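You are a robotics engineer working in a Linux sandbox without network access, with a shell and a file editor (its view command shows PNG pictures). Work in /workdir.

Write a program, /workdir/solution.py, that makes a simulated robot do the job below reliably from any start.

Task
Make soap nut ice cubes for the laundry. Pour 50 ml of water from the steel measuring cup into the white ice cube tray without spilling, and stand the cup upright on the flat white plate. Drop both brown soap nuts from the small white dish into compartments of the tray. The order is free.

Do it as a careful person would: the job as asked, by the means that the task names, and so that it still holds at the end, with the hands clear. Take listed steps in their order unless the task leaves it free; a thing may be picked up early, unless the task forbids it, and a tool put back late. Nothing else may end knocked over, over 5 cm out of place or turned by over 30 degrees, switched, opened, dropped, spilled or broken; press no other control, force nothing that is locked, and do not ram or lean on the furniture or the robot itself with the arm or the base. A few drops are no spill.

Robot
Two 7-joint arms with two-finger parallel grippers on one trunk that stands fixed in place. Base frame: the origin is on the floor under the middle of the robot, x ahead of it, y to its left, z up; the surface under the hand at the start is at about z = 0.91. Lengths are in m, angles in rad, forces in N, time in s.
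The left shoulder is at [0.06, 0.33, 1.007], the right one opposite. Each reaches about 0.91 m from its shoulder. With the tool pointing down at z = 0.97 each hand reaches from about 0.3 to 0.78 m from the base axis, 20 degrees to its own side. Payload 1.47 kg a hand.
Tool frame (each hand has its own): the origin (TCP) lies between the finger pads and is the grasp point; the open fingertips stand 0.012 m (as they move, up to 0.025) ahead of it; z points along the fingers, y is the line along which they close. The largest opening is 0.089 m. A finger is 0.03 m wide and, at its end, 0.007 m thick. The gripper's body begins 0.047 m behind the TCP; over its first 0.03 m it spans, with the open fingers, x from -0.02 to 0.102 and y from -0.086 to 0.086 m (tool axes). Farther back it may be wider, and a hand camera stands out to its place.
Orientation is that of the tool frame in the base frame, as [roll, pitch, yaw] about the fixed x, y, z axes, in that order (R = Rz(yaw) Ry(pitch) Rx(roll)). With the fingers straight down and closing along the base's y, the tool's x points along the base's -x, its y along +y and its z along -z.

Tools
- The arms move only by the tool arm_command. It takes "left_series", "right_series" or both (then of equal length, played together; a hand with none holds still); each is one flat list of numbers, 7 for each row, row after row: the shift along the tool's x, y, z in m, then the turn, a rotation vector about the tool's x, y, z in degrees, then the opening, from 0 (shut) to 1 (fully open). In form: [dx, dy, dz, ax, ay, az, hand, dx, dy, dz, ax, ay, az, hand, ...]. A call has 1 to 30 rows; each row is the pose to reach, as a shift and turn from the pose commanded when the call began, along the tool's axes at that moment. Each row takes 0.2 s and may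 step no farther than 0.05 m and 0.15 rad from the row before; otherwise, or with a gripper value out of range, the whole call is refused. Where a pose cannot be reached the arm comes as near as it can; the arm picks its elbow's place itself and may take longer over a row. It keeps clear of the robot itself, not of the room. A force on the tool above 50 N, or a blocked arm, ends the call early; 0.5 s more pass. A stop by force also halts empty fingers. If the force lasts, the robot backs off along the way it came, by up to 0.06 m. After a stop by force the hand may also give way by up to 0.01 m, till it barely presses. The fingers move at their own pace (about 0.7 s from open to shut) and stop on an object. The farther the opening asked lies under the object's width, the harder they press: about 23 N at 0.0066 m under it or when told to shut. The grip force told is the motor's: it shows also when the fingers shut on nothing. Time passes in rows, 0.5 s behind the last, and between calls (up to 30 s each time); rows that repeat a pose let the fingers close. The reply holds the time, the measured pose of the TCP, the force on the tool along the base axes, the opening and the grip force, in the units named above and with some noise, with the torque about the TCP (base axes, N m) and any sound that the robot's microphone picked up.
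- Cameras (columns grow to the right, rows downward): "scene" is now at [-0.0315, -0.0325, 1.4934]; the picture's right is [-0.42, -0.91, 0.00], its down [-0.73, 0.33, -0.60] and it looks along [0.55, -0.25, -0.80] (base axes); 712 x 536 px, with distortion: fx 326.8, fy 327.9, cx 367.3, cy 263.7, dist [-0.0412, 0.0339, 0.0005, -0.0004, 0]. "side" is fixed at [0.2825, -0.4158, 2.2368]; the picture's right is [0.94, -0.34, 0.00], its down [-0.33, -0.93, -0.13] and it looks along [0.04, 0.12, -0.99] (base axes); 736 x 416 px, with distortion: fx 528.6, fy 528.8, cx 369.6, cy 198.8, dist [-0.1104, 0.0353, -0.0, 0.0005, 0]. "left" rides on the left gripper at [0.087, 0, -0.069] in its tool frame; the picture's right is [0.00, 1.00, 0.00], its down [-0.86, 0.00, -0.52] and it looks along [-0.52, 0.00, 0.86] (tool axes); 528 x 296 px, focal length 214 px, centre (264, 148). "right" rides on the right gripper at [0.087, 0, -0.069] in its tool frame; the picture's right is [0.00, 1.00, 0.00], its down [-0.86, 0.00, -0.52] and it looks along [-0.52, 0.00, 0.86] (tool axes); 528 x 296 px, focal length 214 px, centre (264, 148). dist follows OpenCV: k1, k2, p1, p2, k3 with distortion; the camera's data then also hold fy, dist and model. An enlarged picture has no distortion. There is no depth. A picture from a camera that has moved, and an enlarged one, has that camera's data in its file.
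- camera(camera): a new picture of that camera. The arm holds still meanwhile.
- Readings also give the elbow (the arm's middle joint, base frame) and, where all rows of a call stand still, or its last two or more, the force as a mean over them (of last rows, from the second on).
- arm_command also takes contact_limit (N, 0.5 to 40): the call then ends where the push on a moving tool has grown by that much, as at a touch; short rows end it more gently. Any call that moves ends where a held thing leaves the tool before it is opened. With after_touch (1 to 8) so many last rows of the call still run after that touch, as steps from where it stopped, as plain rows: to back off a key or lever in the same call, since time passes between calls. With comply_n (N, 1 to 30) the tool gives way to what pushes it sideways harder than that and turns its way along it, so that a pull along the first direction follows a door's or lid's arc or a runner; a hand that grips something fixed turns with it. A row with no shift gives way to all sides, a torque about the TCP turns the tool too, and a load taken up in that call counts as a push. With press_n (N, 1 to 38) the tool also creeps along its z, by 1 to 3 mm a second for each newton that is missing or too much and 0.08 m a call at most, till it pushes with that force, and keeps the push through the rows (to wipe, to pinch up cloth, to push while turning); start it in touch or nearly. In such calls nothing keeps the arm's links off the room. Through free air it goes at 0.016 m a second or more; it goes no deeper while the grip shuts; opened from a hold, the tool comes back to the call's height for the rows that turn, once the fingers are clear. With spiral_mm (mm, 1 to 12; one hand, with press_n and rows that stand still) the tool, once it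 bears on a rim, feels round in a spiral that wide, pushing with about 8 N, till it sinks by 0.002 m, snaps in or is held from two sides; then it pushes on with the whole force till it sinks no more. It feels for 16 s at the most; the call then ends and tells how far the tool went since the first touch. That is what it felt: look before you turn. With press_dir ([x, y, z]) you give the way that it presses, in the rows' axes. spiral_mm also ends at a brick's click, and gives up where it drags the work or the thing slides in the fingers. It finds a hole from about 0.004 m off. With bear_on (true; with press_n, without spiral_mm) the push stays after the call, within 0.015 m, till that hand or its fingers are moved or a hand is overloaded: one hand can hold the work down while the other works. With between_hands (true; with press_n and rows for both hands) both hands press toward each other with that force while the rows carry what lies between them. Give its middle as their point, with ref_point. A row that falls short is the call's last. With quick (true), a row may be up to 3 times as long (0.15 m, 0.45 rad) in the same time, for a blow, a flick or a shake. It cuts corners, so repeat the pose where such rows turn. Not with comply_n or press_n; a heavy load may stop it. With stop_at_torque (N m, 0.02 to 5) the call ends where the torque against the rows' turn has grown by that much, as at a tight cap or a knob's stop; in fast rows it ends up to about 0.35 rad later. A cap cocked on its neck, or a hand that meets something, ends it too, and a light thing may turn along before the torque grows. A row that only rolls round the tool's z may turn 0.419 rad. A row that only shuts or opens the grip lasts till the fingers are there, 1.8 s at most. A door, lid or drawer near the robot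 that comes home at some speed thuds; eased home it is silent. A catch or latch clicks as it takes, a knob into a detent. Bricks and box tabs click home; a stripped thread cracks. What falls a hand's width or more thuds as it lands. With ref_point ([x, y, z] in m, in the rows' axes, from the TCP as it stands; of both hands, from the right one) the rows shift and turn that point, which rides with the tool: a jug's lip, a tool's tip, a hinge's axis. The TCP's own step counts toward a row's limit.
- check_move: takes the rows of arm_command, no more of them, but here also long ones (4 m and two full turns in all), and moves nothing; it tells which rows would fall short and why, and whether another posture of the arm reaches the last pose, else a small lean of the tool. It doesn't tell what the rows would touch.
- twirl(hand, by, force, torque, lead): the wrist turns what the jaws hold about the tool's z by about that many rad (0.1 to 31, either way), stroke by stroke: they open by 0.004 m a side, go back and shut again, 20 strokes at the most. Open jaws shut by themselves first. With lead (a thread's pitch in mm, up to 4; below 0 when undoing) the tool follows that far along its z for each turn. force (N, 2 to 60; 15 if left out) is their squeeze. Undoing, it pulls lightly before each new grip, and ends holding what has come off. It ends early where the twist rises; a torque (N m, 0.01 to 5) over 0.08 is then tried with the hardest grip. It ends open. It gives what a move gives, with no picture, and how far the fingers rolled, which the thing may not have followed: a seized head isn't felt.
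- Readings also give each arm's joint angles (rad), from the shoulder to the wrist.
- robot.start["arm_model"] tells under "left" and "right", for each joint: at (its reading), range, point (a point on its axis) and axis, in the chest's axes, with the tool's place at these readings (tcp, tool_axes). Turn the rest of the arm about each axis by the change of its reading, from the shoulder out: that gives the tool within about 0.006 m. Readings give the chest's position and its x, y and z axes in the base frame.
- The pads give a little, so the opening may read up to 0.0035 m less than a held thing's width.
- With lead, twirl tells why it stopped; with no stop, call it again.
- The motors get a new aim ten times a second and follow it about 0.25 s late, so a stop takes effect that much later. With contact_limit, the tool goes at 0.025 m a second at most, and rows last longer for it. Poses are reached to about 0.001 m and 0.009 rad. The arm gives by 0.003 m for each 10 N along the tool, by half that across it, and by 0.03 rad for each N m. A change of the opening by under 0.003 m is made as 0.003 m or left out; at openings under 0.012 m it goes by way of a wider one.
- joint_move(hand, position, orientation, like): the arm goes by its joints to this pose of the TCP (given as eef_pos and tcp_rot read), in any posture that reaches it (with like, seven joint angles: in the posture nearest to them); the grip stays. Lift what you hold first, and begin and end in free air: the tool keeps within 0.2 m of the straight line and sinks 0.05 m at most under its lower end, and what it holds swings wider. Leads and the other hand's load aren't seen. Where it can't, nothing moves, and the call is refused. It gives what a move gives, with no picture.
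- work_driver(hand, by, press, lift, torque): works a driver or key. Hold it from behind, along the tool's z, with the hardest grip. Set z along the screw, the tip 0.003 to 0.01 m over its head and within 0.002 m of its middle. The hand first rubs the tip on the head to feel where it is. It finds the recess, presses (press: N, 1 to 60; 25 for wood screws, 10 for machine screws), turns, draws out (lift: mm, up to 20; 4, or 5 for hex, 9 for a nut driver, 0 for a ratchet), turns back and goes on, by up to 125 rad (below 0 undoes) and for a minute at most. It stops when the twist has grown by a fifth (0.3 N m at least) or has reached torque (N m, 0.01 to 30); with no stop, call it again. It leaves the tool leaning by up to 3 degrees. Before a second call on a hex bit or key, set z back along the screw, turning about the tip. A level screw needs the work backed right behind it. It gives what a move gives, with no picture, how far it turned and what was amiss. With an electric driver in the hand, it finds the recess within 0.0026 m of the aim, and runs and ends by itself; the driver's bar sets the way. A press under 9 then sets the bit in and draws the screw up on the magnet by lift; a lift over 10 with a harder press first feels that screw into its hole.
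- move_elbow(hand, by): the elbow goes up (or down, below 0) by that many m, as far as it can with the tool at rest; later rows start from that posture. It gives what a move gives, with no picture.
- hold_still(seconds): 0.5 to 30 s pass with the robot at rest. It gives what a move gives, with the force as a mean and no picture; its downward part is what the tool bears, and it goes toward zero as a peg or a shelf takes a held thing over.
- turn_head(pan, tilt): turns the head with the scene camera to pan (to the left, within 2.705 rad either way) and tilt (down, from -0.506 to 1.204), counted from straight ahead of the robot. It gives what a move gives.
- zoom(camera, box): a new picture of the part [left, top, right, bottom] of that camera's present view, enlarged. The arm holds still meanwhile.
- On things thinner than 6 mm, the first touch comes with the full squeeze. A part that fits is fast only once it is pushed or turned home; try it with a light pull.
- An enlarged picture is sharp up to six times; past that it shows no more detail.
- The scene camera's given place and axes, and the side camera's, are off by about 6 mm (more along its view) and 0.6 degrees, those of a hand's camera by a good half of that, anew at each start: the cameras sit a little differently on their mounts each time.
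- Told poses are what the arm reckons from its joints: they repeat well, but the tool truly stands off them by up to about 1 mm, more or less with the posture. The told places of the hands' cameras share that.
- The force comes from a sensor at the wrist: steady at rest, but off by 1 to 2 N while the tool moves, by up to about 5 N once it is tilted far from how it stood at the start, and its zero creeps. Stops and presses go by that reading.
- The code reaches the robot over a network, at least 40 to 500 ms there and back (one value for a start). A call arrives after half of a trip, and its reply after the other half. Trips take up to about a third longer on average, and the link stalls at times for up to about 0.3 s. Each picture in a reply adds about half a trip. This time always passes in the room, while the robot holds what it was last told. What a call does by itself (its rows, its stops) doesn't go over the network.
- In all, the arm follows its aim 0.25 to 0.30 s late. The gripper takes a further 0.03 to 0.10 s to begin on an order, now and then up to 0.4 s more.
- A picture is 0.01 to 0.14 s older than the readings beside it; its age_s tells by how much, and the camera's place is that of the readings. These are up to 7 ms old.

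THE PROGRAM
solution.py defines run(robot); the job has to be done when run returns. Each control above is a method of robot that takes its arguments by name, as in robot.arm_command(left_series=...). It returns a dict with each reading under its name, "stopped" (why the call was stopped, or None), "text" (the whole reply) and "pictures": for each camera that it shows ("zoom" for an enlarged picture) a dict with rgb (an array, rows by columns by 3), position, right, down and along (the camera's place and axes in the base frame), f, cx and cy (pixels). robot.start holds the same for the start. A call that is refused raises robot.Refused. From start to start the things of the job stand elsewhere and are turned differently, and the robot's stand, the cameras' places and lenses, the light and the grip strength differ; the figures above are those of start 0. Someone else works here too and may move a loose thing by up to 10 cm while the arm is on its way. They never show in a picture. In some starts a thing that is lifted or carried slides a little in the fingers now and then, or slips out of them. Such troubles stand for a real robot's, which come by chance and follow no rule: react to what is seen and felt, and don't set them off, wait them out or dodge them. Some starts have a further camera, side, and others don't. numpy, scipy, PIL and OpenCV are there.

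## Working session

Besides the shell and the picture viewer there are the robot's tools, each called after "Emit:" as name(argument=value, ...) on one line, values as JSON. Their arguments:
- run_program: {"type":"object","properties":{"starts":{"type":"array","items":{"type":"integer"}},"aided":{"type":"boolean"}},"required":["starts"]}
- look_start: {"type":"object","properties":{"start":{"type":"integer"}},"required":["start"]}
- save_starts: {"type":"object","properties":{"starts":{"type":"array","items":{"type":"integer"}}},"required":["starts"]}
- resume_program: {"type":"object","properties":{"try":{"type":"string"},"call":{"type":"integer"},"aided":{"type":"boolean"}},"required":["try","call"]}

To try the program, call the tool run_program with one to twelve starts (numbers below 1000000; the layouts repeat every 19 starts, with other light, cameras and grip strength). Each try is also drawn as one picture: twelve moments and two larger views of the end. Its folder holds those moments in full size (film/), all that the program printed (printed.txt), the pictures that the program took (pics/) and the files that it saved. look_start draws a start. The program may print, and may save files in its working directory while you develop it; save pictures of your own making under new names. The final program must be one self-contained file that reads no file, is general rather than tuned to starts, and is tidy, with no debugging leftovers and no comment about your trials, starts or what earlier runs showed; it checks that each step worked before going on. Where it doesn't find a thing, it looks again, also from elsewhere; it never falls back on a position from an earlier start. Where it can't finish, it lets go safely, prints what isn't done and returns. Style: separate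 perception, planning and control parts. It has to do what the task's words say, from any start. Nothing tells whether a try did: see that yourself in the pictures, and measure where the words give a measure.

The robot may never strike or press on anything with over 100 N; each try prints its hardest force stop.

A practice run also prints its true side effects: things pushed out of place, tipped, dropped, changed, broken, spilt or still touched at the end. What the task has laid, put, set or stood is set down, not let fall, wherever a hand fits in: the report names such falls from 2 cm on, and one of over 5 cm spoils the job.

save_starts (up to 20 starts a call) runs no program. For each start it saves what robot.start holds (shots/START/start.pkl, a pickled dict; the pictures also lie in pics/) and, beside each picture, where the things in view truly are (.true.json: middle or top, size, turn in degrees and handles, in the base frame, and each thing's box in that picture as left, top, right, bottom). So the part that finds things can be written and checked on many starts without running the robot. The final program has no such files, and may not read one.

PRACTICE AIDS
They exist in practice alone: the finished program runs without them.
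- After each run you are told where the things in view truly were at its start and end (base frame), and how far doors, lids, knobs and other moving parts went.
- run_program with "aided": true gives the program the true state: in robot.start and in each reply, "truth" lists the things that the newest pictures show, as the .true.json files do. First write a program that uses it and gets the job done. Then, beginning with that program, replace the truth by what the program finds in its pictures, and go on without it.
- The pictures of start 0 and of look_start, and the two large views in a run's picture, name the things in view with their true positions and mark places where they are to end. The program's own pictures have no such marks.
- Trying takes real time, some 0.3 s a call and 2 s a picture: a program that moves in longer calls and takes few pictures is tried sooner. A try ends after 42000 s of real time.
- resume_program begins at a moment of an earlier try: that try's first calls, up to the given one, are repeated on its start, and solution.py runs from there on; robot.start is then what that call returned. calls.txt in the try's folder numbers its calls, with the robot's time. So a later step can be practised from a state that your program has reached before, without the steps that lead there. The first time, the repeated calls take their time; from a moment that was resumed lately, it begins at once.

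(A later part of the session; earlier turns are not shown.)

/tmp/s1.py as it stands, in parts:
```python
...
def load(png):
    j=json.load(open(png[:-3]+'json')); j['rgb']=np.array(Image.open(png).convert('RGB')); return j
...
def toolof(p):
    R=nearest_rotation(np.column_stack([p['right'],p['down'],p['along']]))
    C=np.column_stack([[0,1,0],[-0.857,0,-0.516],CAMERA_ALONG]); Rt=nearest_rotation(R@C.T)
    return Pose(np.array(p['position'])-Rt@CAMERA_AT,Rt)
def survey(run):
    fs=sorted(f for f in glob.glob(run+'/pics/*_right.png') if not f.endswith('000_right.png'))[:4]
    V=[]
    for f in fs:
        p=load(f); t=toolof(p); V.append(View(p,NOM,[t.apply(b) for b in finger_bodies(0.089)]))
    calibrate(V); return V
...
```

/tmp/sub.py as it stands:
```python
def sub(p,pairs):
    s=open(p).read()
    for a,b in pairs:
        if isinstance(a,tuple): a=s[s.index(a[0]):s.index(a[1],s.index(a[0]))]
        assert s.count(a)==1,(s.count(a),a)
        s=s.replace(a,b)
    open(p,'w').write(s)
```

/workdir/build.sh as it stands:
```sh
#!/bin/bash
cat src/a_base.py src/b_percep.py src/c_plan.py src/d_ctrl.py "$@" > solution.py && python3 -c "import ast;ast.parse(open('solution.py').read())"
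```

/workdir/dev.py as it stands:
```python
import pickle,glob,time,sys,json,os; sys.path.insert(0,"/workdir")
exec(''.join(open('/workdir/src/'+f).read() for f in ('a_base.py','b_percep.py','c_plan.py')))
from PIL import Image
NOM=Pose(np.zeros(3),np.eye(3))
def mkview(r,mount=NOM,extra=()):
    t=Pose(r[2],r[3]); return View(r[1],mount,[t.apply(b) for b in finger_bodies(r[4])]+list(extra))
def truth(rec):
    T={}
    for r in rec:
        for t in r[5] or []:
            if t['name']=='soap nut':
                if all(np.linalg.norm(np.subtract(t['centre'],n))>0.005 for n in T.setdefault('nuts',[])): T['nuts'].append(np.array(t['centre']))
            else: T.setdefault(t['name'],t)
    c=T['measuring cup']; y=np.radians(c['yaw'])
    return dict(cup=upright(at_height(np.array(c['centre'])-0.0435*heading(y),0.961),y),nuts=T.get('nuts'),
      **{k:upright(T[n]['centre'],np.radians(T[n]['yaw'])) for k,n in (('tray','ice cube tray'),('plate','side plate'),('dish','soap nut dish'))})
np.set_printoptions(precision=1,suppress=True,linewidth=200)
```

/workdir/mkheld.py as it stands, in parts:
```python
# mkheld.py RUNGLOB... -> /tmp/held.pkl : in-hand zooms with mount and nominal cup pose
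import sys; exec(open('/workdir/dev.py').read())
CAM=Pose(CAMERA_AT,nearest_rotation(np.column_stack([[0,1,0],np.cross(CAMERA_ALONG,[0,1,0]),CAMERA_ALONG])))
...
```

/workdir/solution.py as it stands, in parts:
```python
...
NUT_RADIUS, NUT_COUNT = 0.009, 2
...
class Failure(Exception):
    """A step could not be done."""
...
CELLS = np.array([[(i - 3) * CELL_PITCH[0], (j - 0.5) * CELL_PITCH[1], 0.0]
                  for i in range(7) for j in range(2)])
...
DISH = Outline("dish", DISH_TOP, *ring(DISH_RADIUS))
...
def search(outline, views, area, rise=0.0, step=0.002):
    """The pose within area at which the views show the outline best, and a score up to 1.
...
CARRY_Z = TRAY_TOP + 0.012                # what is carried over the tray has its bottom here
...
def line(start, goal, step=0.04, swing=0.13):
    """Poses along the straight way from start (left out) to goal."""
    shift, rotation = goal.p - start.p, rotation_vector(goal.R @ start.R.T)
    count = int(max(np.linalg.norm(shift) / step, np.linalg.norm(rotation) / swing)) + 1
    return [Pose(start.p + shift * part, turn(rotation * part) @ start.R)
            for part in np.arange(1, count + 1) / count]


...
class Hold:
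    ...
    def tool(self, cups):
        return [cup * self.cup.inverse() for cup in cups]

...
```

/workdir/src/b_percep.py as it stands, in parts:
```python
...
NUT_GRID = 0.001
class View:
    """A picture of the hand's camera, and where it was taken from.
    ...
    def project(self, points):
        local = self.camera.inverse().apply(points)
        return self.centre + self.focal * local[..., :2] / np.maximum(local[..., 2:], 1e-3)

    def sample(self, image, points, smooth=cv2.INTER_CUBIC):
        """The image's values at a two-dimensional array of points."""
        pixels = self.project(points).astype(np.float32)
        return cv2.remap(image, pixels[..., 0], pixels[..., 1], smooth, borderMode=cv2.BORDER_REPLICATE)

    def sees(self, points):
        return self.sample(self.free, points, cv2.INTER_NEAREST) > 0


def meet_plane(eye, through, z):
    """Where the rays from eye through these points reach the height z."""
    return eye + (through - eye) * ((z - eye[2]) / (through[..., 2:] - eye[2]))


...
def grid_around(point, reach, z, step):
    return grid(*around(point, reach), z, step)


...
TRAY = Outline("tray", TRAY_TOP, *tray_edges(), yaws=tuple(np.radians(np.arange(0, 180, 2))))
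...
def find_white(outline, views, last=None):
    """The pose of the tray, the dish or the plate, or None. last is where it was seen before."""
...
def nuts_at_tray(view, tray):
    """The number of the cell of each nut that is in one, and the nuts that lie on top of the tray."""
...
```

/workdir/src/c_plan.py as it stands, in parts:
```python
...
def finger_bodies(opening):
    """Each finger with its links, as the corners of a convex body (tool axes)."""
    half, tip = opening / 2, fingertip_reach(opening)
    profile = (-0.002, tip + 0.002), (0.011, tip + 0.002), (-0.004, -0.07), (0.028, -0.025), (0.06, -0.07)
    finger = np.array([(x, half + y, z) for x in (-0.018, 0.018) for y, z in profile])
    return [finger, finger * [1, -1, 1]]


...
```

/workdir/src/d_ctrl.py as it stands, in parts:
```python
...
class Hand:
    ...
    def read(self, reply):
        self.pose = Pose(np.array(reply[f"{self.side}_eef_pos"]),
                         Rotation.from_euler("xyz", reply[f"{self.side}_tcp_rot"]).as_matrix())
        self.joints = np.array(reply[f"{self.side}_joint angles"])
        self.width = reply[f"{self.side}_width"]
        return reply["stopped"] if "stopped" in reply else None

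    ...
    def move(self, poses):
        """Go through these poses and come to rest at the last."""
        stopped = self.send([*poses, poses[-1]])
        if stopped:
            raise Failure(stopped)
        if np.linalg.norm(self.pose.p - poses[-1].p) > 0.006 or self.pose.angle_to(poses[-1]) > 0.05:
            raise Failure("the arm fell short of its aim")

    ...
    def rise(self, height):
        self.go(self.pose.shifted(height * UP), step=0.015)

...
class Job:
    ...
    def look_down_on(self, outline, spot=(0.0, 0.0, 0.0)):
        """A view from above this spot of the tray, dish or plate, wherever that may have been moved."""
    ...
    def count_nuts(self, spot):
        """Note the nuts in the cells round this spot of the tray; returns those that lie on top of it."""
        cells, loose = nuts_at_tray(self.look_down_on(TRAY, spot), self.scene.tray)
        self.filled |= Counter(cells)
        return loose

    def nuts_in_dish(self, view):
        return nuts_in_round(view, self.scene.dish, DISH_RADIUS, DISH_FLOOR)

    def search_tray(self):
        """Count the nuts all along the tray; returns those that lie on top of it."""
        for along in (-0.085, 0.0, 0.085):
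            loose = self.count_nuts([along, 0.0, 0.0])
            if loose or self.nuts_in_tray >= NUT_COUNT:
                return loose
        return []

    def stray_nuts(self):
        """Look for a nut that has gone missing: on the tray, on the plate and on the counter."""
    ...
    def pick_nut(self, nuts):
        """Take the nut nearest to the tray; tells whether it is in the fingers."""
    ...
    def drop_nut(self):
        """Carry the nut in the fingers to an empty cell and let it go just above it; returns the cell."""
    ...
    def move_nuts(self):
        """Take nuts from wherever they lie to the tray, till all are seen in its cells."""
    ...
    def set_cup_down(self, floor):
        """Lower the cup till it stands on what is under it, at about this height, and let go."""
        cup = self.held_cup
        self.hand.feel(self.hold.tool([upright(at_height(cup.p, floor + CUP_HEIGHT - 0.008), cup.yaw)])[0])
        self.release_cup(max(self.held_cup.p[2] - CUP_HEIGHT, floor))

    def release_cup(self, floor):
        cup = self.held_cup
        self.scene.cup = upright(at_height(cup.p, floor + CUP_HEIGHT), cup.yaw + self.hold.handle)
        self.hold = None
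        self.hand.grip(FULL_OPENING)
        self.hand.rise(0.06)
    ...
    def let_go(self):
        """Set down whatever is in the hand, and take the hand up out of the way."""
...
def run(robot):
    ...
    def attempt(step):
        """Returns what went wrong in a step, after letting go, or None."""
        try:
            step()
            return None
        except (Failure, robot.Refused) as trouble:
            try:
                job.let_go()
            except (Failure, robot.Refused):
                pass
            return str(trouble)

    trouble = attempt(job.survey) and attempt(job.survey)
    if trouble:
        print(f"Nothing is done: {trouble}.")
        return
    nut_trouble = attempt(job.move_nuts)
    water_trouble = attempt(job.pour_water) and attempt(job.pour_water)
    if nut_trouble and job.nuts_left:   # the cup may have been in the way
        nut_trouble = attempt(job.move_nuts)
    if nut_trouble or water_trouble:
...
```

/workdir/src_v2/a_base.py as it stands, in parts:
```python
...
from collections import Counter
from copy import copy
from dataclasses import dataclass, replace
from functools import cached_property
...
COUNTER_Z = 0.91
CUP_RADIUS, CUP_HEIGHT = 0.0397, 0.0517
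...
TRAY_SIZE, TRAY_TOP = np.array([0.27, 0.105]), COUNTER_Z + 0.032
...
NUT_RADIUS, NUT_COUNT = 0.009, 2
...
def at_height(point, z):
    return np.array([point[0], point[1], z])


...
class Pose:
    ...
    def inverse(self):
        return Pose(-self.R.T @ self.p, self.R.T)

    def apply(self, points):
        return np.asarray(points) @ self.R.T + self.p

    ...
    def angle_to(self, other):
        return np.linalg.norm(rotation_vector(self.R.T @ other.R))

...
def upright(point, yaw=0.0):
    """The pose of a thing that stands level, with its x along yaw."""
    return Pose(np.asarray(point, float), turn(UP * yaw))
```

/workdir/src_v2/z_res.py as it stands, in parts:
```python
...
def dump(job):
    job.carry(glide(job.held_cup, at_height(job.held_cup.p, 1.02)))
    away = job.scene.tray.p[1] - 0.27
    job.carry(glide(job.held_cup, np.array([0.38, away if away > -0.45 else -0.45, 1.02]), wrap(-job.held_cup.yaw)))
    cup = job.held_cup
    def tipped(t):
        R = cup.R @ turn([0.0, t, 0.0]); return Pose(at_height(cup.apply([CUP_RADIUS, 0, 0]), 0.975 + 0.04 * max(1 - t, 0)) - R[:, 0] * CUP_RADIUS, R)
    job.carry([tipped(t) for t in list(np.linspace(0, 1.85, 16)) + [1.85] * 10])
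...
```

```bash
cd /workdir
python3 - <<'E'
exec(open('/tmp/sub.py').read())
sub('src/d_ctrl.py',[
(('''        except (Failure, robot.Refused) as trouble:''','''    trouble = attempt(job.survey)'''),
'''        except Exception as trouble:
            with suppress(Failure, robot.Refused):
                job.let_go()
            return str(trouble) or type(trouble).__name__

'''),
('''            try:
                cup = self.held_cup
                if cup.angle_to(self.hand.pose * self.hold.cup) > 0.05:
                    righted = upright(at_height(cup.p, CARRY_Z + CUP_HEIGHT + 0.01), cup.yaw)
                    self.hand.move(line(self.hand.pose, self.hold.tool([righted])[0], 0.01, 0.1))
                way()
            except (Failure, self.robot.Refused):
                continue
''','''            with suppress(Failure, self.robot.Refused):
                cup = self.held_cup
                if cup.angle_to(self.hand.pose * self.hold.cup) > 0.05:
                    righted = upright(at_height(cup.p, CARRY_Z + CUP_HEIGHT + 0.01), cup.yaw)
                    self.hand.move(line(self.hand.pose, self.hold.tool([righted])[0], 0.01, 0.1))
                way()
'''),
])
sub('src/a_base.py',[('from copy import copy\n','from contextlib import suppress\nfrom copy import copy\n')])
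E
./build.sh; wc -l solution.py; python3 - <<'E'
import ast,re,builtins
s=open('/workdir/solution.py').read(); t=ast.parse(s)
names=set()
for n in ast.walk(t):
    if isinstance(n,(ast.FunctionDef,ast.ClassDef)): names.add(n.name)
for n in t.body:
    if isinstance(n,ast.Assign):
        for x in ast.walk(n):
            if isinstance(x,ast.Name) and isinstance(x.ctx,ast.Store): names.add(x.id)
    if isinstance(n,(ast.Import,ast.ImportFrom)): names|={a.asname or a.name for a in n.names}
print('used once:',[n for n in names if len(re.findall(r'\b%s\b'%re.escape(n),s))<2])
stored={x.id for x in ast.walk(t) if isinstance(x,ast.Name) and isinstance(x.ctx,ast.Store)}|{a.arg for a in ast.walk(t) if isinstance(a,ast.arg)}|{h.name for h in ast.walk(t) if isinstance(h,ast.ExceptHandler)}
print('undefined:',{x.id for x in ast.walk(t) if isinstance(x,ast.Name) and isinstance(x.ctx,ast.Load)}-stored-names-set(dir(builtins)))
print([ (i+1,l.strip()) for i,l in enumerate(s.splitlines()) if re.search(r'truth|open\(|trial|layout|debug|_LOG|pickle',l)])
print(max(map(len,s.splitlines())))
E
sed -n '/    # The nuts/,/    # The cup/p' solution.py; sed -n '/^def run/,$p' solution.py
```

```text
1720 solution.py
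used once: ['__mul__']
undefined: set()
[]
110
    # The nuts

    @property
    def nuts_in_tray(self):
        return sum(self.filled.values())

    def count_nuts(self, spot):
        """Note the nuts in the cells round this spot of the tray; returns those that lie on top of it."""
        cells, loose = nuts_at_tray(self.look_down_on(TRAY, spot), self.scene.tray)
        self.filled |= Counter(cells)
        return loose

    def nuts_in_dish(self, view):
        return nuts_in_round(view, self.scene.dish, DISH_RADIUS, DISH_FLOOR)

    def search_tray(self):
        """Count the nuts all along the tray; returns those that lie on top of it."""
        for along in (-0.085, 0.0, 0.085):
            loose = self.count_nuts([along, 0.0, 0.0])
            if loose or self.nuts_in_tray >= NUT_COUNT:
                return loose
        return []

    def stray_nuts(self):
        """Look for a nut that has gone missing: on the tray, on the plate and on the counter."""
        loose = self.search_tray()
        if loose or self.nuts_in_tray >= NUT_COUNT:
            return loose
        on_plate = nuts_in_round(self.look_down_on(PLATE), self.scene.plate, PLATE_RADIUS, PLATE_FLOOR)
        if on_plate and level_distance(self.scene.cup.p, self.scene.plate.p) > PLATE_RADIUS:
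            return on_plate
        spot = new_spot(self.first_views, self.survey_views(), self.scene.may_hold_fallen_nut)
        return [] if spot is None else [spot]

    def pick_nut(self, nuts):
        """Take the nut nearest to the tray; tells whether it is in the fingers."""
        hand = self.hand
        nut, *others = sorted(nuts, key=lambda nut: level_distance(nut, self.scene.tray.p))
        hovers = [grasp.shifted(0.06 * UP) for grasp in nut_grasps(self.scene, nut, others)]
        grasp = self.reach(hovers, NUT_OPENING).shifted(-0.06 * UP)
        if level_distance(nut, self.scene.dish.p) < DISH_RADIUS:
            view = self.look()
            seen = self.nuts_in_dish(view) if self.update(DISH, view) else []
            near = [other for other in seen if level_distance(other, nut) < 0.006]
            if not near:
                return False
            grasp, nut = grasp.shifted(at_height(near[0] - nut, 0.0)), near[0]
        hand.go(grasp.shifted(0.03 * UP))
        short = hand.feel(grasp)
        if short > 0.001:
            hand.rise(0.0015)
        if short < 0.008:
            aside = (nut - grasp.p) @ grasp.R[:, 0]
            if abs(aside) > 0.006:
                hand.go(hand.pose.shifted((aside - 0.005 * np.sign(aside)) * grasp.R[:, 0]), step=0.003)
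            hand.grip(0.0)
        held = short < 0.008 and NUT_RADIUS < hand.width < 3 * NUT_RADIUS
        if not held:
            hand.grip(NUT_OPENING)
            hand.rise(0.05)
        return held

    def drop_nut(self):
        """Carry the nut in the fingers to an empty cell and let it go just above it; returns the cell."""
        hand, scene = self.hand, self.scene
        hand.rise(max(CARRY_Z + fingertip_reach(0.0) - hand.pose.p[2], 0.005))
        cell = cell_for_nut(scene.tray, self.used_cells | set(self.filled), hand.pose.p)
        for _ in range(5):
            goal = over_cell(scene.tray, cell, CARRY_Z, hand.pose.yaw)
            self.carry_nut(goal)
            if not self.update(TRAY, self.look()):
                self.carry_nut(goal.shifted(0.1 * UP))
                self.update(TRAY, self.look())
            elif level_distance(scene.tray.apply(CELLS[cell]), goal.p) < 0.01:
                break
        else:
            raise Failure("the tray can't be found")
        if hand.width < NUT_RADIUS:
            raise Slipped("the nut has left the fingers")
        goal = over_cell(scene.tray, cell, TRAY_TOP + 0.003, hand.pose.yaw)
        hand.go(Pose(at_height(goal.p, hand.pose.p[2]), goal.R))
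        hand.feel(goal)
        hand.grip(hand.width + 0.014)
        self.used_cells.add(cell)
        hand.rise(0.04)
        return cell

    def carry_nut(self, goal):
        here, load = self.hand.pose, hand_points(2 * NUT_RADIUS)
        for lift in (0.0, 0.05):   # over the cup if that is in the way
            via = [here.shifted(lift * UP), goal.shifted(lift * UP)] if lift else []
            rows = lines(here, *via, goal, step=0.025)
            if self.arm.follow(self.hand.joints, rows, self.scene, load, MOVE_MARGIN) is not None:
                return self.hand.move(rows)
        raise Failure("there is no free way to the tray")

    def move_nuts(self):
        """Take nuts from wherever they lie to the tray, till all are seen in its cells."""
        loose, misses = [], 0
        for _ in range(4 * NUT_COUNT):
            self.nuts_left = loose or self.nuts_in_dish(self.look_down_on(DISH)) or self.stray_nuts()
            loose, misses = [], misses + (not self.nuts_left)
            try:
                if self.nuts_left and self.pick_nut(self.nuts_left):
                    loose = self.count_nuts(CELLS[self.drop_nut()])
            except Slipped:
                self.hand.rise(0.04)
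                loose = self.search_tray()
            if self.nuts_in_tray >= NUT_COUNT:
                return
            if misses == 2:
                break
        raise Failure(f"only {self.nuts_in_tray} of {NUT_COUNT} soap nuts are seen in the tray")

    # The cup
def run(robot):
    job = Job(robot)

    def attempt(step):
        """Returns what went wrong in a step, after letting go, or None."""
        try:
            step()
            return None
        except Exception as trouble:
            with suppress(Failure, robot.Refused):
                job.let_go()
            return str(trouble) or type(trouble).__name__

    trouble = attempt(job.survey) and attempt(job.survey)
    if trouble:
        print(f"Nothing is done: {trouble}.")
        return
    nut_trouble = attempt(job.move_nuts)
    water_trouble = attempt(job.pour_water) and attempt(job.pour_water)
    if nut_trouble and job.nuts_left:   # the cup may have been in the way
        nut_trouble = attempt(job.move_nuts)
    if nut_trouble or water_trouble:
        attempt(job.clear_hand)
    print(f"Soap nuts in the tray: {job.nuts_in_tray}. Water poured: about {job.poured:.0f} ml.")
    if nut_trouble:
        print(f"Not done: dropping both soap nuts into the tray ({nut_trouble}).")
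    if water_trouble:
        print(f"Not done: pouring {WATER_WANTED:.0f} ml and standing the cup on the plate ({water_trouble}).")
    elif abs(job.poured - WATER_WANTED) > 2 * WATER_SLACK:
        print(f"Not done: the water in the tray is not {WATER_WANTED:.0f} ml.")
```

```bash
cd /workdir && python3 - <<'E'
exec(open('/tmp/sub.py').read())
sub('src/d_ctrl.py',[
(('''    def move_nuts(self):''','''        raise Failure(f"only {self.nuts_in_tray}'''),
'''    def move_nuts(self):
        """Take nuts from wherever they lie to the tray, till the dish is empty and all are seen in cells."""
        loose, misses = [], 0
        for _ in range(5 * NUT_COUNT):
            self.nuts_left = loose or self.nuts_in_dish(self.look_down_on(DISH)) or self.stray_nuts()
            if not self.nuts_left and self.nuts_in_tray >= NUT_COUNT:
                return
            loose, misses = [], misses + (not self.nuts_left)
            if misses == 2:
                break
            try:
                if self.nuts_left and self.pick_nut(self.nuts_left):
                    loose = self.count_nuts(CELLS[self.drop_nut()])
            except Slipped:
                self.hand.rise(0.04)
                loose = self.search_tray()
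'''),
('''f"only {self.nuts_in_tray} of {NUT_COUNT} soap nuts are seen in the tray"''','''f"{self.nuts_in_tray} seen in the tray, {len(self.nuts_left)} elsewhere"'''),
(('''        """Count the nuts all along the tray;''','''    def stray_nuts'''),
'''        """Count the nuts along the tray till none is missing; returns those that lie on top of it."""
        loose = []
        for along in (-0.085, 0.0, 0.085):
            if not loose and self.nuts_in_tray < NUT_COUNT:
                loose = self.count_nuts([along, 0.0, 0.0])
        return loose

'''),
('''        """Look for a nut that has gone missing: on the tray, on the plate and on the counter."""''',
 '''        """If a nut is missing, look for it on the tray, on the plate and on the counter."""'''),
])
E
./build.sh; cp solution.py sol_031.py; awk 'length>110' solution.py; python3 -c "import solution; print('ok')"; rm -rf __pycache__
```

```text
ok
```

Emit:
run_program(starts=[1064,1065,1066,1067,1068,1069])

```text
start 1064: the program ran to its end; ended at 145 s after 96 calls; force stops 0; side effects: none; picture: runs/031_start1064/film.png
truly, at the start (base frame, m): measuring cup middle [0.321, -0.5, 0.936], turned -70.0 degrees; ice cube tray middle [0.35, -0.2, 0.926], turned -90.0 degrees; side plate middle [0.555, -0.285, 0.92], turned -90.0 degrees; soap nut middle [0.474, -0.111, 0.923], turned -107.0 degrees; soap nut middle [0.517, -0.125, 0.924], turned 157.0 degrees; whipping disc middle [0.497, 0.007, 0.942], turned to -0.0 degrees (shut 0.0, open 360.0); soap nut dish middle [0.486, -0.104, 0.925], turned -89.0 degrees; blender foot middle [0.574, 0.007, 0.941], turned -90.0 degrees
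truly, at the end (base frame, m): measuring cup middle [0.512, -0.279, 0.942], turned 169.0 degrees; ice cube tray middle [0.35, -0.2, 0.926], turned -90.0 degrees; side plate middle [0.555, -0.285, 0.92], turned -90.0 degrees; soap nut middle [0.374, -0.132, 0.921], turned -164.0 degrees; soap nut middle [0.339, -0.126, 0.923], turned 9.0 degrees; measuring jug middle [0.745, -0.26, 0.982], turned 110.0 degrees; soap nut dish middle [0.486, -0.104, 0.925], turned -89.0 degrees; kitchen scale middle [0.59, -0.48, 0.919], turned -94.0 degrees; kitchen scale tare button middle [0.5, -0.529, 0.929], slid to -0.0 (shut 0.0, open 0.002); blender cord middle [0.773, -0.119, 0.926]; blender foot middle [0.574, 0.007, 0.941], turned -90.0 degrees; whipping disc middle [0.497, 0.007, 0.942], turned to -0.0 degrees (shut 0.0, open 360.0); kettle lid middle [0.825, -0.456, 1.125], turned to -0.0 degrees (shut 0.0, open 82.0); kitchen roll middle [0.895, -0.27, 1.025], turned -90.0 degrees; kettle switch middle [0.752, -0.538, 0.948], turned to 0.0 degrees (shut 0.0, open 14.0); kettle middle [0.834, -0.483, 1.024], turned -70.0 degrees
truly, parts that move: whipping disc turns from 0 (shut) to 360 (open) degrees: -0 at the start, -0 to -0 on the way, -0 at the end; kitchen scale tare button slides from 0 (shut) to 2 (open) mm: -0 at the start, -0 to -0 on the way, -0 at the end; kettle lid turns from 0 (shut) to 82 (open) degrees: -0 at the start, -0 to -0 on the way, -0 at the end; blender high speed button slides from 0 (shut) to 3 (open) mm: -0 at the start, -0 to -0 on the way, -0 at the end; blender low speed button slides from 0 (shut) to 3 (open) mm: -0 at the start, -0 to -0 on the way, -0 at the end; kettle switch turns from 0 (shut) to 14 (open) degrees: 0 at the start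, 0 to 0 on the way, 0 at the end
Soap nuts in the tray: 3. Water poured: about 50 ml.

start 1065: the program ran to its end; ended at 127 s after 77 calls; force stops 0; side effects: none; picture: runs/031_start1065/film.png
truly, at the start (base frame, m): measuring cup middle [0.345, -0.51, 0.936], turned 174.0 degrees; ice cube tray middle [0.312, -0.244, 0.926], turned -98.0 degrees; side plate middle [0.555, -0.285, 0.92], turned -90.0 degrees; soap nut middle [0.473, -0.108, 0.923], turned -99.0 degrees; soap nut middle [0.518, -0.125, 0.924], turned 156.0 degrees; whipping disc middle [0.497, 0.007, 0.942], turned to -0.0 degrees (shut 0.0, open 360.0); soap nut dish middle [0.486, -0.104, 0.925], turned -89.0 degrees; kitchen scale tare button middle [0.5, -0.529, 0.929], slid to -0.0 (shut 0.0, open 0.002); blender foot middle [0.574, 0.007, 0.941], turned -90.0 degrees; kitchen scale middle [0.59, -0.48, 0.919], turned -94.0 degrees
truly, at the end (base frame, m): measuring cup middle [0.513, -0.28, 0.942], turned 173.0 degrees; ice cube tray middle [0.312, -0.244, 0.926], turned -98.0 degrees; side plate middle [0.555, -0.285, 0.92], turned -90.0 degrees; soap nut middle [0.333, -0.181, 0.922], turned -14.0 degrees; soap nut middle [0.3, -0.175, 0.922], turned 137.0 degrees; measuring jug middle [0.745, -0.26, 0.982], turned 110.0 degrees; kitchen scale middle [0.59, -0.48, 0.919], turned -94.0 degrees; soap nut dish middle [0.486, -0.104, 0.925], turned -89.0 degrees; kitchen scale tare button middle [0.5, -0.529, 0.929], slid to -0.0 (shut 0.0, open 0.002); blender cord middle [0.773, -0.119, 0.926]; kettle lid middle [0.825, -0.456, 1.125], turned to -0.0 degrees (shut 0.0, open 82.0); kettle switch middle [0.752, -0.538, 0.948], turned to 0.0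 degrees (shut 0.0, open 14.0); blender foot middle [0.574, 0.007, 0.941], turned -90.0 degrees; kettle middle [0.834, -0.483, 1.024], turned -70.0 degrees; whipping disc middle [0.497, 0.007, 0.942], turned to -0.0 degrees (shut 0.0, open 360.0); kettle base middle [0.824, -0.453, 0.921], turned -70.0 degrees
truly, parts that move: whipping disc turns from 0 (shut) to 360 (open) degrees: -0 at the start, -0 to -0 on the way, -0 at the end; kitchen scale tare button slides from 0 (shut) to 2 (open) mm: -0 at the start, -0 to -0 on the way, -0 at the end; kettle lid turns from 0 (shut) to 82 (open) degrees: -0 at the start, -0 to -0 on the way, -0 at the end; blender high speed button slides from 0 (shut) to 3 (open) mm: -0 at the start, -0 to -0 on the way, -0 at the end; blender low speed button slides from 0 (shut) to 3 (open) mm: -0 at the start, -0 to -0 on the way, -0 at the end; kettle switch turns from 0 (shut) to 14 (open) degrees: 0 at the start, 0 to 0 on the way, 0 at the end
Soap nuts in the tray: 2. Water poured: about 52 ml.

start 1066: the program ran to its end; ended at 118 s after 81 calls; force stops 0; side effects: none; picture: runs/031_start1066/film.png
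truly, at the start (base frame, m): measuring cup middle [0.349, -0.546, 0.936], turned -128.0 degrees; ice cube tray middle [0.307, -0.258, 0.926], turned 86.0 degrees; side plate middle [0.555, -0.335, 0.92], turned -90.0 degrees; soap nut middle [0.475, -0.162, 0.923], turned -115.0 degrees; soap nut middle [0.518, -0.175, 0.924], turned 156.0 degrees; whipping disc middle [0.497, -0.043, 0.942], turned to -0.0 degrees (shut 0.0, open 360.0); soap nut dish middle [0.486, -0.154, 0.925], turned -89.0 degrees; blender foot middle [0.574, -0.043, 0.941], turned -90.0 degrees; kitchen scale tare button middle [0.5, -0.579, 0.929], slid to -0.0 (shut 0.0, open 0.002); kitchen scale middle [0.59, -0.53, 0.919], turned -94.0 degrees; glass bowl middle [0.635, 0.2, 0.97], turned -90.0 degrees
truly, at the end (base frame, m): measuring cup middle [0.539, -0.372, 0.942], turned -114.0 degrees; ice cube tray middle [0.307, -0.258, 0.926], turned 86.0 degrees; side plate middle [0.555, -0.335, 0.92], turned -90.0 degrees; soap nut middle [0.338, -0.188, 0.922], turned -86.0 degrees; soap nut middle [0.285, -0.189, 0.922], turned -176.0 degrees; measuring jug middle [0.745, -0.31, 0.982], turned 110.0 degrees; soap nut dish middle [0.486, -0.154, 0.925], turned -89.0 degrees; kitchen scale middle [0.59, -0.53, 0.919], turned -94.0 degrees; blender cord middle [0.773, -0.169, 0.926]; kitchen scale tare button middle [0.5, -0.579, 0.929], slid to -0.0 (shut 0.0, open 0.002); blender foot middle [0.574, -0.043, 0.941], turned -90.0 degrees; whipping disc middle [0.497, -0.043, 0.942], turned to -0.0 degrees (shut 0.0, open 360.0); kettle lid middle [0.825, -0.506, 1.125], turned to -0.0 degrees (shut 0.0, open 82.0); kitchen roll middle [0.895, -0.32, 1.025], turned -90.0 degrees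; kettle switch middle [0.752, -0.588, 0.948], turned to 0.0 degrees (shut 0.0, open 14.0); kettle middle [0.834, -0.533, 1.024], turned -70.0 degrees
truly, parts that move: whipping disc turns from 0 (shut) to 360 (open) degrees: -0 at the start, -0 to -0 on the way, -0 at the end; kitchen scale tare button slides from 0 (shut) to 2 (open) mm: -0 at the start, -0 to -0 on the way, -0 at the end; blender high speed button slides from 0 (shut) to 3 (open) mm: -0 at the start, -0 to -0 on the way, -0 at the end; kettle switch turns from 0 (shut) to 14 (open) degrees: 0 at the start, 0 to 0 on the way, 0 at the end; kettle lid turns from 0 (shut) to 82 (open) degrees: -0 at the start, -0 to -0 on the way, -0 at the end
Soap nuts in the tray: 2. Water poured: about 52 ml.

start 1067: the program ran to its end; ended at 176 s after 99 calls; force stops 0; side effects: none; picture: runs/031_start1067/film.png
truly, at the start (base frame, m): measuring cup middle [0.339, -0.554, 0.936], turned 16.0 degrees; ice cube tray middle [0.353, -0.219, 0.926], turned -82.0 degrees; side plate middle [0.605, -0.285, 0.92], turned -90.0 degrees; soap nut middle [0.524, -0.111, 0.923], turned -107.0 degrees; soap nut middle [0.567, -0.125, 0.924], turned 157.0 degrees; whipping disc middle [0.547, 0.007, 0.942], turned to -0.0 degrees (shut 0.0, open 360.0); soap nut dish middle [0.536, -0.104, 0.925], turned -89.0 degrees; kitchen scale tare button middle [0.55, -0.529, 0.929], slid to -0.0 (shut 0.0, open 0.002); blender foot middle [0.624, 0.007, 0.941], turned -90.0 degrees; kitchen scale middle [0.64, -0.48, 0.919], turned -94.0 degrees
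truly, at the end (base frame, m): measuring cup middle [0.61, -0.244, 0.942], turned 83.0 degrees; ice cube tray middle [0.353, -0.219, 0.926], turned -82.0 degrees; side plate middle [0.605, -0.285, 0.92], turned -90.0 degrees; soap nut middle [0.355, -0.15, 0.921], turned -116.0 degrees; soap nut middle [0.375, -0.285, 0.921], turned 22.0 degrees; measuring jug middle [0.795, -0.26, 0.982], turned 110.0 degrees; kitchen scale middle [0.64, -0.48, 0.919], turned -94.0 degrees; soap nut dish middle [0.536, -0.104, 0.925], turned -89.0 degrees; kitchen scale tare button middle [0.55, -0.529, 0.929], slid to -0.0 (shut 0.0, open 0.002); blender cord middle [0.823, -0.119, 0.926]; kettle lid middle [0.875, -0.456, 1.125], turned to -0.0 degrees (shut 0.0, open 82.0); kettle switch middle [0.802, -0.538, 0.948], turned to 0.0 degrees (shut 0.0, open 14.0); blender foot middle [0.624, 0.007, 0.941], turned -90.0 degrees; whipping disc middle [0.547, 0.007, 0.942], turned to -0.0 degrees (shut 0.0, open 360.0); kettle middle [0.884, -0.483, 1.024], turned -70.0 degrees; kettle base middle [0.874, -0.453, 0.921], turned -70.0 degrees
truly, parts that move: whipping disc turns from 0 (shut) to 360 (open) degrees: -0 at the start, -0 to -0 on the way, -0 at the end; kitchen scale tare button slides from 0 (shut) to 2 (open) mm: -0 at the start, -0 to -0 on the way, -0 at the end; kettle switch turns from 0 (shut) to 14 (open) degrees: 0 at the start, 0 to 0 on the way, 0 at the end; kettle lid turns from 0 (shut) to 82 (open) degrees: -0 at the start, -0 to -0 on the way, -0 at the end
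Soap nuts in the tray: 2. Water poured: about 52 ml.

start 1068: the program ran to its end; ended at 130 s after 90 calls; force stops 0; side effects: none; picture: runs/031_start1068/film.png
truly, at the start (base frame, m): measuring cup middle [0.432, -0.569, 0.936], turned 120.0 degrees; ice cube tray middle [0.362, -0.258, 0.926], turned -90.0 degrees; side plate middle [0.605, -0.335, 0.92], turned -90.0 degrees; soap nut middle [0.525, -0.162, 0.923], turned -115.0 degrees; soap nut middle [0.568, -0.175, 0.924], turned 156.0 degrees; whipping disc middle [0.547, -0.043, 0.942], turned to -0.0 degrees (shut 0.0, open 360.0); soap nut dish middle [0.536, -0.154, 0.925], turned -89.0 degrees; kitchen scale tare button middle [0.55, -0.579, 0.929], slid to -0.0 (shut 0.0, open 0.002); blender foot middle [0.624, -0.043, 0.941], turned -90.0 degrees; kitchen scale middle [0.64, -0.53, 0.919], turned -94.0 degrees
truly, at the end (base frame, m): measuring cup middle [0.563, -0.338, 0.942], turned -179.0 degrees; ice cube tray middle [0.362, -0.258, 0.926], turned -90.0 degrees; side plate middle [0.605, -0.335, 0.92], turned -90.0 degrees; soap nut middle [0.387, -0.189, 0.923], turned -81.0 degrees; soap nut middle [0.35, -0.193, 0.923], turned -133.0 degrees; measuring jug middle [0.795, -0.31, 0.982], turned 110.0 degrees; soap nut dish middle [0.536, -0.154, 0.925], turned -89.0 degrees; kitchen scale middle [0.64, -0.53, 0.919], turned -94.0 degrees; blender cord middle [0.823, -0.169, 0.926]; kitchen scale tare button middle [0.55, -0.579, 0.929], slid to -0.0 (shut 0.0, open 0.002); blender foot middle [0.624, -0.043, 0.941], turned -90.0 degrees; whipping disc middle [0.547, -0.043, 0.942], turned to -0.0 degrees (shut 0.0, open 360.0); kettle lid middle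 [0.875, -0.506, 1.125], turned to -0.0 degrees (shut 0.0, open 82.0); kitchen roll middle [0.945, -0.32, 1.025], turned -90.0 degrees; kettle switch middle [0.802, -0.588, 0.948], turned to 0.0 degrees (shut 0.0, open 14.0); kettle middle [0.884, -0.533, 1.024], turned -70.0 degrees
truly, parts that move: whipping disc turns from 0 (shut) to 360 (open) degrees: -0 at the start, -0 to -0 on the way, -0 at the end; kitchen scale tare button slides from 0 (shut) to 2 (open) mm: -0 at the start, -0 to -0 on the way, -0 at the end; blender high speed button slides from 0 (shut) to 3 (open) mm: -0 at the start, -0 to -0 on the way, -0 at the end; blender low speed button slides from 0 (shut) to 3 (open) mm: -0 at the start, -0 to -0 on the way, -0 at the end; kettle switch turns from 0 (shut) to 14 (open) degrees: 0 at the start, 0 to 0 on the way, 0 at the end; kettle lid turns from 0 (shut) to 82 (open) degrees: -0 at the start, -0 to -0 on the way, -0 at the end
Soap nuts in the tray: 3. Water poured: about 51 ml.

start 1069: the program ran to its end; ended at 112 s after 79 calls; force stops 0; side effects: none; picture: runs/031_start1069/film.png
truly, at the start (base frame, m): measuring cup middle [0.343, -0.522, 0.936], turned -163.0 degrees; ice cube tray middle [0.35, -0.2, 0.926], turned -90.0 degrees; side plate middle [0.555, -0.285, 0.92], turned -90.0 degrees; soap nut middle [0.474, -0.111, 0.923], turned -107.0 degrees; soap nut middle [0.517, -0.125, 0.924], turned 157.0 degrees; whipping disc middle [0.497, 0.007, 0.942], turned to -0.0 degrees (shut 0.0, open 360.0); soap nut dish middle [0.486, -0.104, 0.925], turned -89.0 degrees; kitchen scale tare button middle [0.5, -0.529, 0.929], slid to -0.0 (shut 0.0, open 0.002); blender foot middle [0.574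, 0.007, 0.941], turned -90.0 degrees; kitchen scale middle [0.59, -0.48, 0.919], turned -94.0 degrees
truly, at the end (base frame, m): measuring cup middle [0.517, -0.303, 0.942], turned -155.0 degrees; ice cube tray middle [0.35, -0.2, 0.926], turned -90.0 degrees; side plate middle [0.555, -0.285, 0.92], turned -90.0 degrees; soap nut middle [0.375, -0.136, 0.922], turned -63.0 degrees; soap nut middle [0.322, -0.13, 0.921], turned -23.0 degrees; measuring jug middle [0.745, -0.26, 0.982], turned 110.0 degrees; kitchen scale middle [0.59, -0.48, 0.919], turned -94.0 degrees; soap nut dish middle [0.486, -0.104, 0.925], turned -89.0 degrees; kitchen scale tare button middle [0.5, -0.529, 0.929], slid to -0.0 (shut 0.0, open 0.002); blender cord middle [0.773, -0.119, 0.926]; kettle lid middle [0.825, -0.456, 1.125], turned to -0.0 degrees (shut 0.0, open 82.0); kettle switch middle [0.752, -0.538, 0.948], turned to 0.0 degrees (shut 0.0, open 14.0); blender foot middle [0.574, 0.007, 0.941], turned -90.0 degrees; kettle middle [0.834, -0.483, 1.024], turned -70.0 degrees; whipping disc middle [0.497, 0.007, 0.942], turned to -0.0 degrees (shut 0.0, open 360.0); kettle base middle [0.824, -0.453, 0.921], turned -70.0 degrees
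truly, parts that move: whipping disc turns from 0 (shut) to 360 (open) degrees: -0 at the start, -0 to -0 on the way, -0 at the end; kitchen scale tare button slides from 0 (shut) to 2 (open) mm: -0 at the start, -0 to -0 on the way, -0 at the end; kettle lid turns from 0 (shut) to 82 (open) degrees: -0 at the start, -0 to -0 on the way, -0 at the end; blender high speed button slides from 0 (shut) to 3 (open) mm: -0 at the start, -0 to -0 on the way, -0 at the end; blender low speed button slides from 0 (shut) to 3 (open) mm: -0 at the start, -0 to -0 on the way, -0 at the end; kettle switch turns from 0 (shut) to 14 (open) degrees: 0 at the start, 0 to 0 on the way, 0 at the end
Soap nuts in the tray: 2. Water poured: about 50 ml.
```

```bash
cd /workdir; cat > /tmp/s7.py <<'E'
src=open('/tmp/s1.py').read().split("if __name__")[0]; exec(src)
def counts(run):
    V=survey(run); mount=V[0].told.inverse()*V[0].camera; tray=find_white(TRAY,V); out=[]
    for f in sorted(glob.glob(run+'/pics/*_right.png'))[5:]:
        p=load(f); t=toolof(p)
        if abs(p['along'][2]+1)<0.002 and abs(p['position'][2]-TRAY_TOP-0.25)<0.004:
            v=View(p,mount,[t.apply(b) for b in finger_bodies(0.089)]); q=find_white(TRAY,[v],tray)
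            if q is not None and abs(q.inverse().apply(v.camera.p)[1])<0.06: out.append((f,v,q))
    return out
if __name__=='__main__':
  ims=[]
  for run in sys.argv[1:]:
    for f,v,q in counts(run):
        print(f,nuts_at_tray(v,q))
        c=v.project(q.apply(CELLS[10:12].mean(0))).astype(int); ims.append(cv2.resize(v.rgb[max(c[1]-50,0):c[1]+50,c[0]-50:c[0]+50],(380,380),interpolation=cv2.INTER_CUBIC))
  Image.fromarray(np.hstack(ims).clip(0,255).astype(np.uint8)).save('v/a.png')
E
python3 /tmp/s7.py runs/031_start1064 runs/031_start1068
```

```text
runs/031_start1064/pics/033_right.png ([10, 10], [])
runs/031_start1064/pics/055_right.png ([11, 10], [])
runs/031_start1068/pics/032_right.png ([10, 10], [])
runs/031_start1068/pics/052_right.png ([11, 10], [])
```

View /workdir/v/a.png

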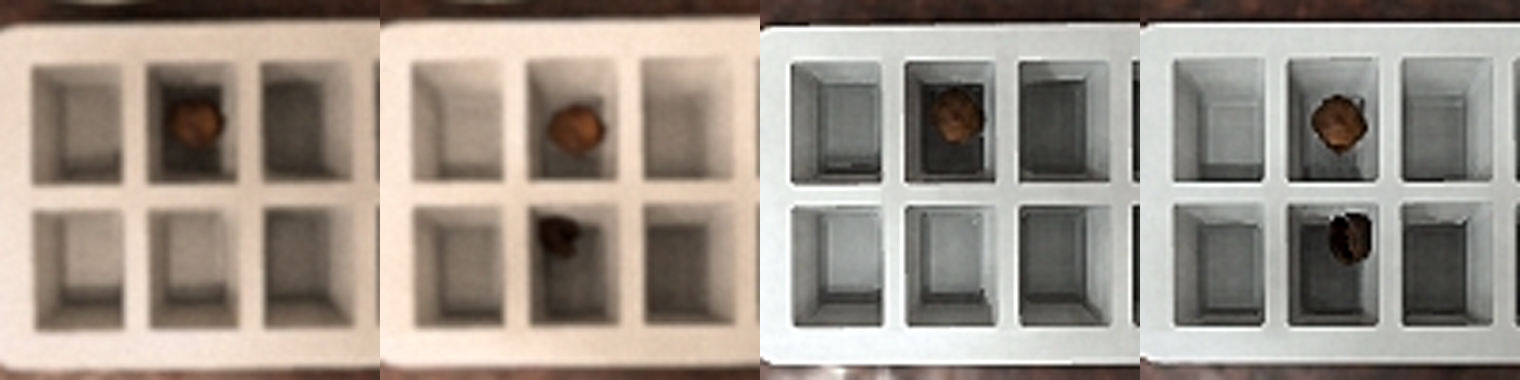

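```bash
cd /workdir && cat > /tmp/s8.py <<'E'
exec(open('/tmp/s7.py').read().split("if __name__=='__main__':\n  ims")[0])
data=[]
for run in sorted(glob.glob('runs/031_*')+glob.glob('runs/030_*')+glob.glob('runs/029_*')+glob.glob('runs/028_*')+glob.glob('runs/025_start1027')):
    for f,v,tray in counts(run)[:9]:
        points = grid_around(tray.p, TRAY_SIZE[0] / 2, COUNTER_Z + 0.003 + NUT_RADIUS, NUT_GRID)
        on_top = tray.inverse().apply(meet_plane(v.camera.p, points, TRAY_TOP))
        usable=(np.abs(on_top[..., :2]) < TRAY_SIZE / 2 - 0.003).all(-1)&v.sees(points)
        data.append((f,v.sample(v.rgb,points).astype(np.float16),usable))
pickle.dump(data,open('/tmp/nuts.pkl','wb')); print(len(data))
E
python3 /tmp/s8.py; cat > /tmp/s9.py <<'E'
exec(open('/workdir/dev.py').read())
rows=[]
for f,rgb,usable in pickle.load(open('/tmp/nuts.pkl','rb')):
    rgb=rgb.astype(np.float32); red,_,blue=np.moveaxis(rgb,-1,0)
    red, blue = red / np.percentile(red[usable], 70), blue / np.percentile(blue[usable], 70)
    brown = usable & (blue < 0.62 * red)
    mask = ndimage.binary_fill_holes(brown | (usable & (blue < 0.22)))
    labels, count = ndimage.label(ndimage.binary_opening(mask, iterations=2))
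    for k in range(1,count+1):
        part=labels==k
        if part.sum()<60: continue
        i,j=np.array(np.nonzero(part)).mean(1).astype(int)
        pad=np.pad(rgb,((25,25),(25,25),(0,0)))[i:i+50,j:j+50]
        rows.append((int(part.sum()),int(brown[part].sum()),int((part&(blue<0.8*red)).sum()),f[5:19],pad))
rows.sort(key=lambda r:-r[0]); print(len(rows))
print([r[:3] for r in rows[:30]]); print('brown sorted',sorted([r[1] for r in rows])[::-1][:25]); print('lowest share',sorted([(round(r[1]/r[0],2),r[0],r[1]) for r in rows])[:25])
sel=rows[:20]+sorted(rows,key=lambda r:r[1]/r[0])[:20]; T=[]
for r in sel:
    im=cv2.resize(r[4].clip(0,255).astype(np.uint8),(150,150),interpolation=cv2.INTER_CUBIC); cv2.putText(im,'%d %d %d'%r[:3],(2,12),0,0.45,(0,255,0),1); T.append(im)
Image.fromarray(np.vstack([np.hstack(T[k:k+10]) for k in range(0,40,10)])).save('v/a.png')
E
python3 /tmp/s9.py
```

```text
95
121
[(660, 436, 498), (647, 414, 479), (592, 379, 479), (545, 243, 287), (487, 247, 336), (465, 364, 435), (465, 208, 265), (458, 236, 289), (451, 220, 271), (449, 174, 250), (438, 214, 258), (431, 234, 291), (422, 225, 269), (417, 360, 409), (416, 187, 251), (412, 233, 284), (401, 167, 250), (386, 247, 328), (379, 202, 286), (378, 220, 256), (375, 223, 263), (365, 229, 331), (354, 234, 258), (349, 222, 265), (349, 188, 221), (348, 223, 268), (342, 204, 285), (338, 216, 287), (336, 217, 273), (330, 202, 247)]
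brown sorted [436, 414, 379, 364, 360, 247, 247, 243, 240, 237, 236, 234, 234, 233, 230, 229, 228, 225, 225, 225, 223, 223, 222, 222, 221]
lowest share [(0.0, 64, 0), (0.0, 67, 0), (0.0, 71, 0), (0.0, 73, 0), (0.0, 96, 0), (0.0, 97, 0), (0.0, 109, 0), (0.0, 112, 0), (0.01, 68, 1), (0.01, 68, 1), (0.01, 91, 1), (0.02, 95, 2), (0.39, 449, 174), (0.42, 401, 167), (0.45, 416, 187), (0.45, 465, 208), (0.45, 545, 243), (0.46, 68, 31), (0.48, 273, 130), (0.49, 438, 214), (0.49, 451, 220), (0.51, 487, 247), (0.52, 458, 236), (0.53, 379, 202), (0.53, 422, 225)]
```

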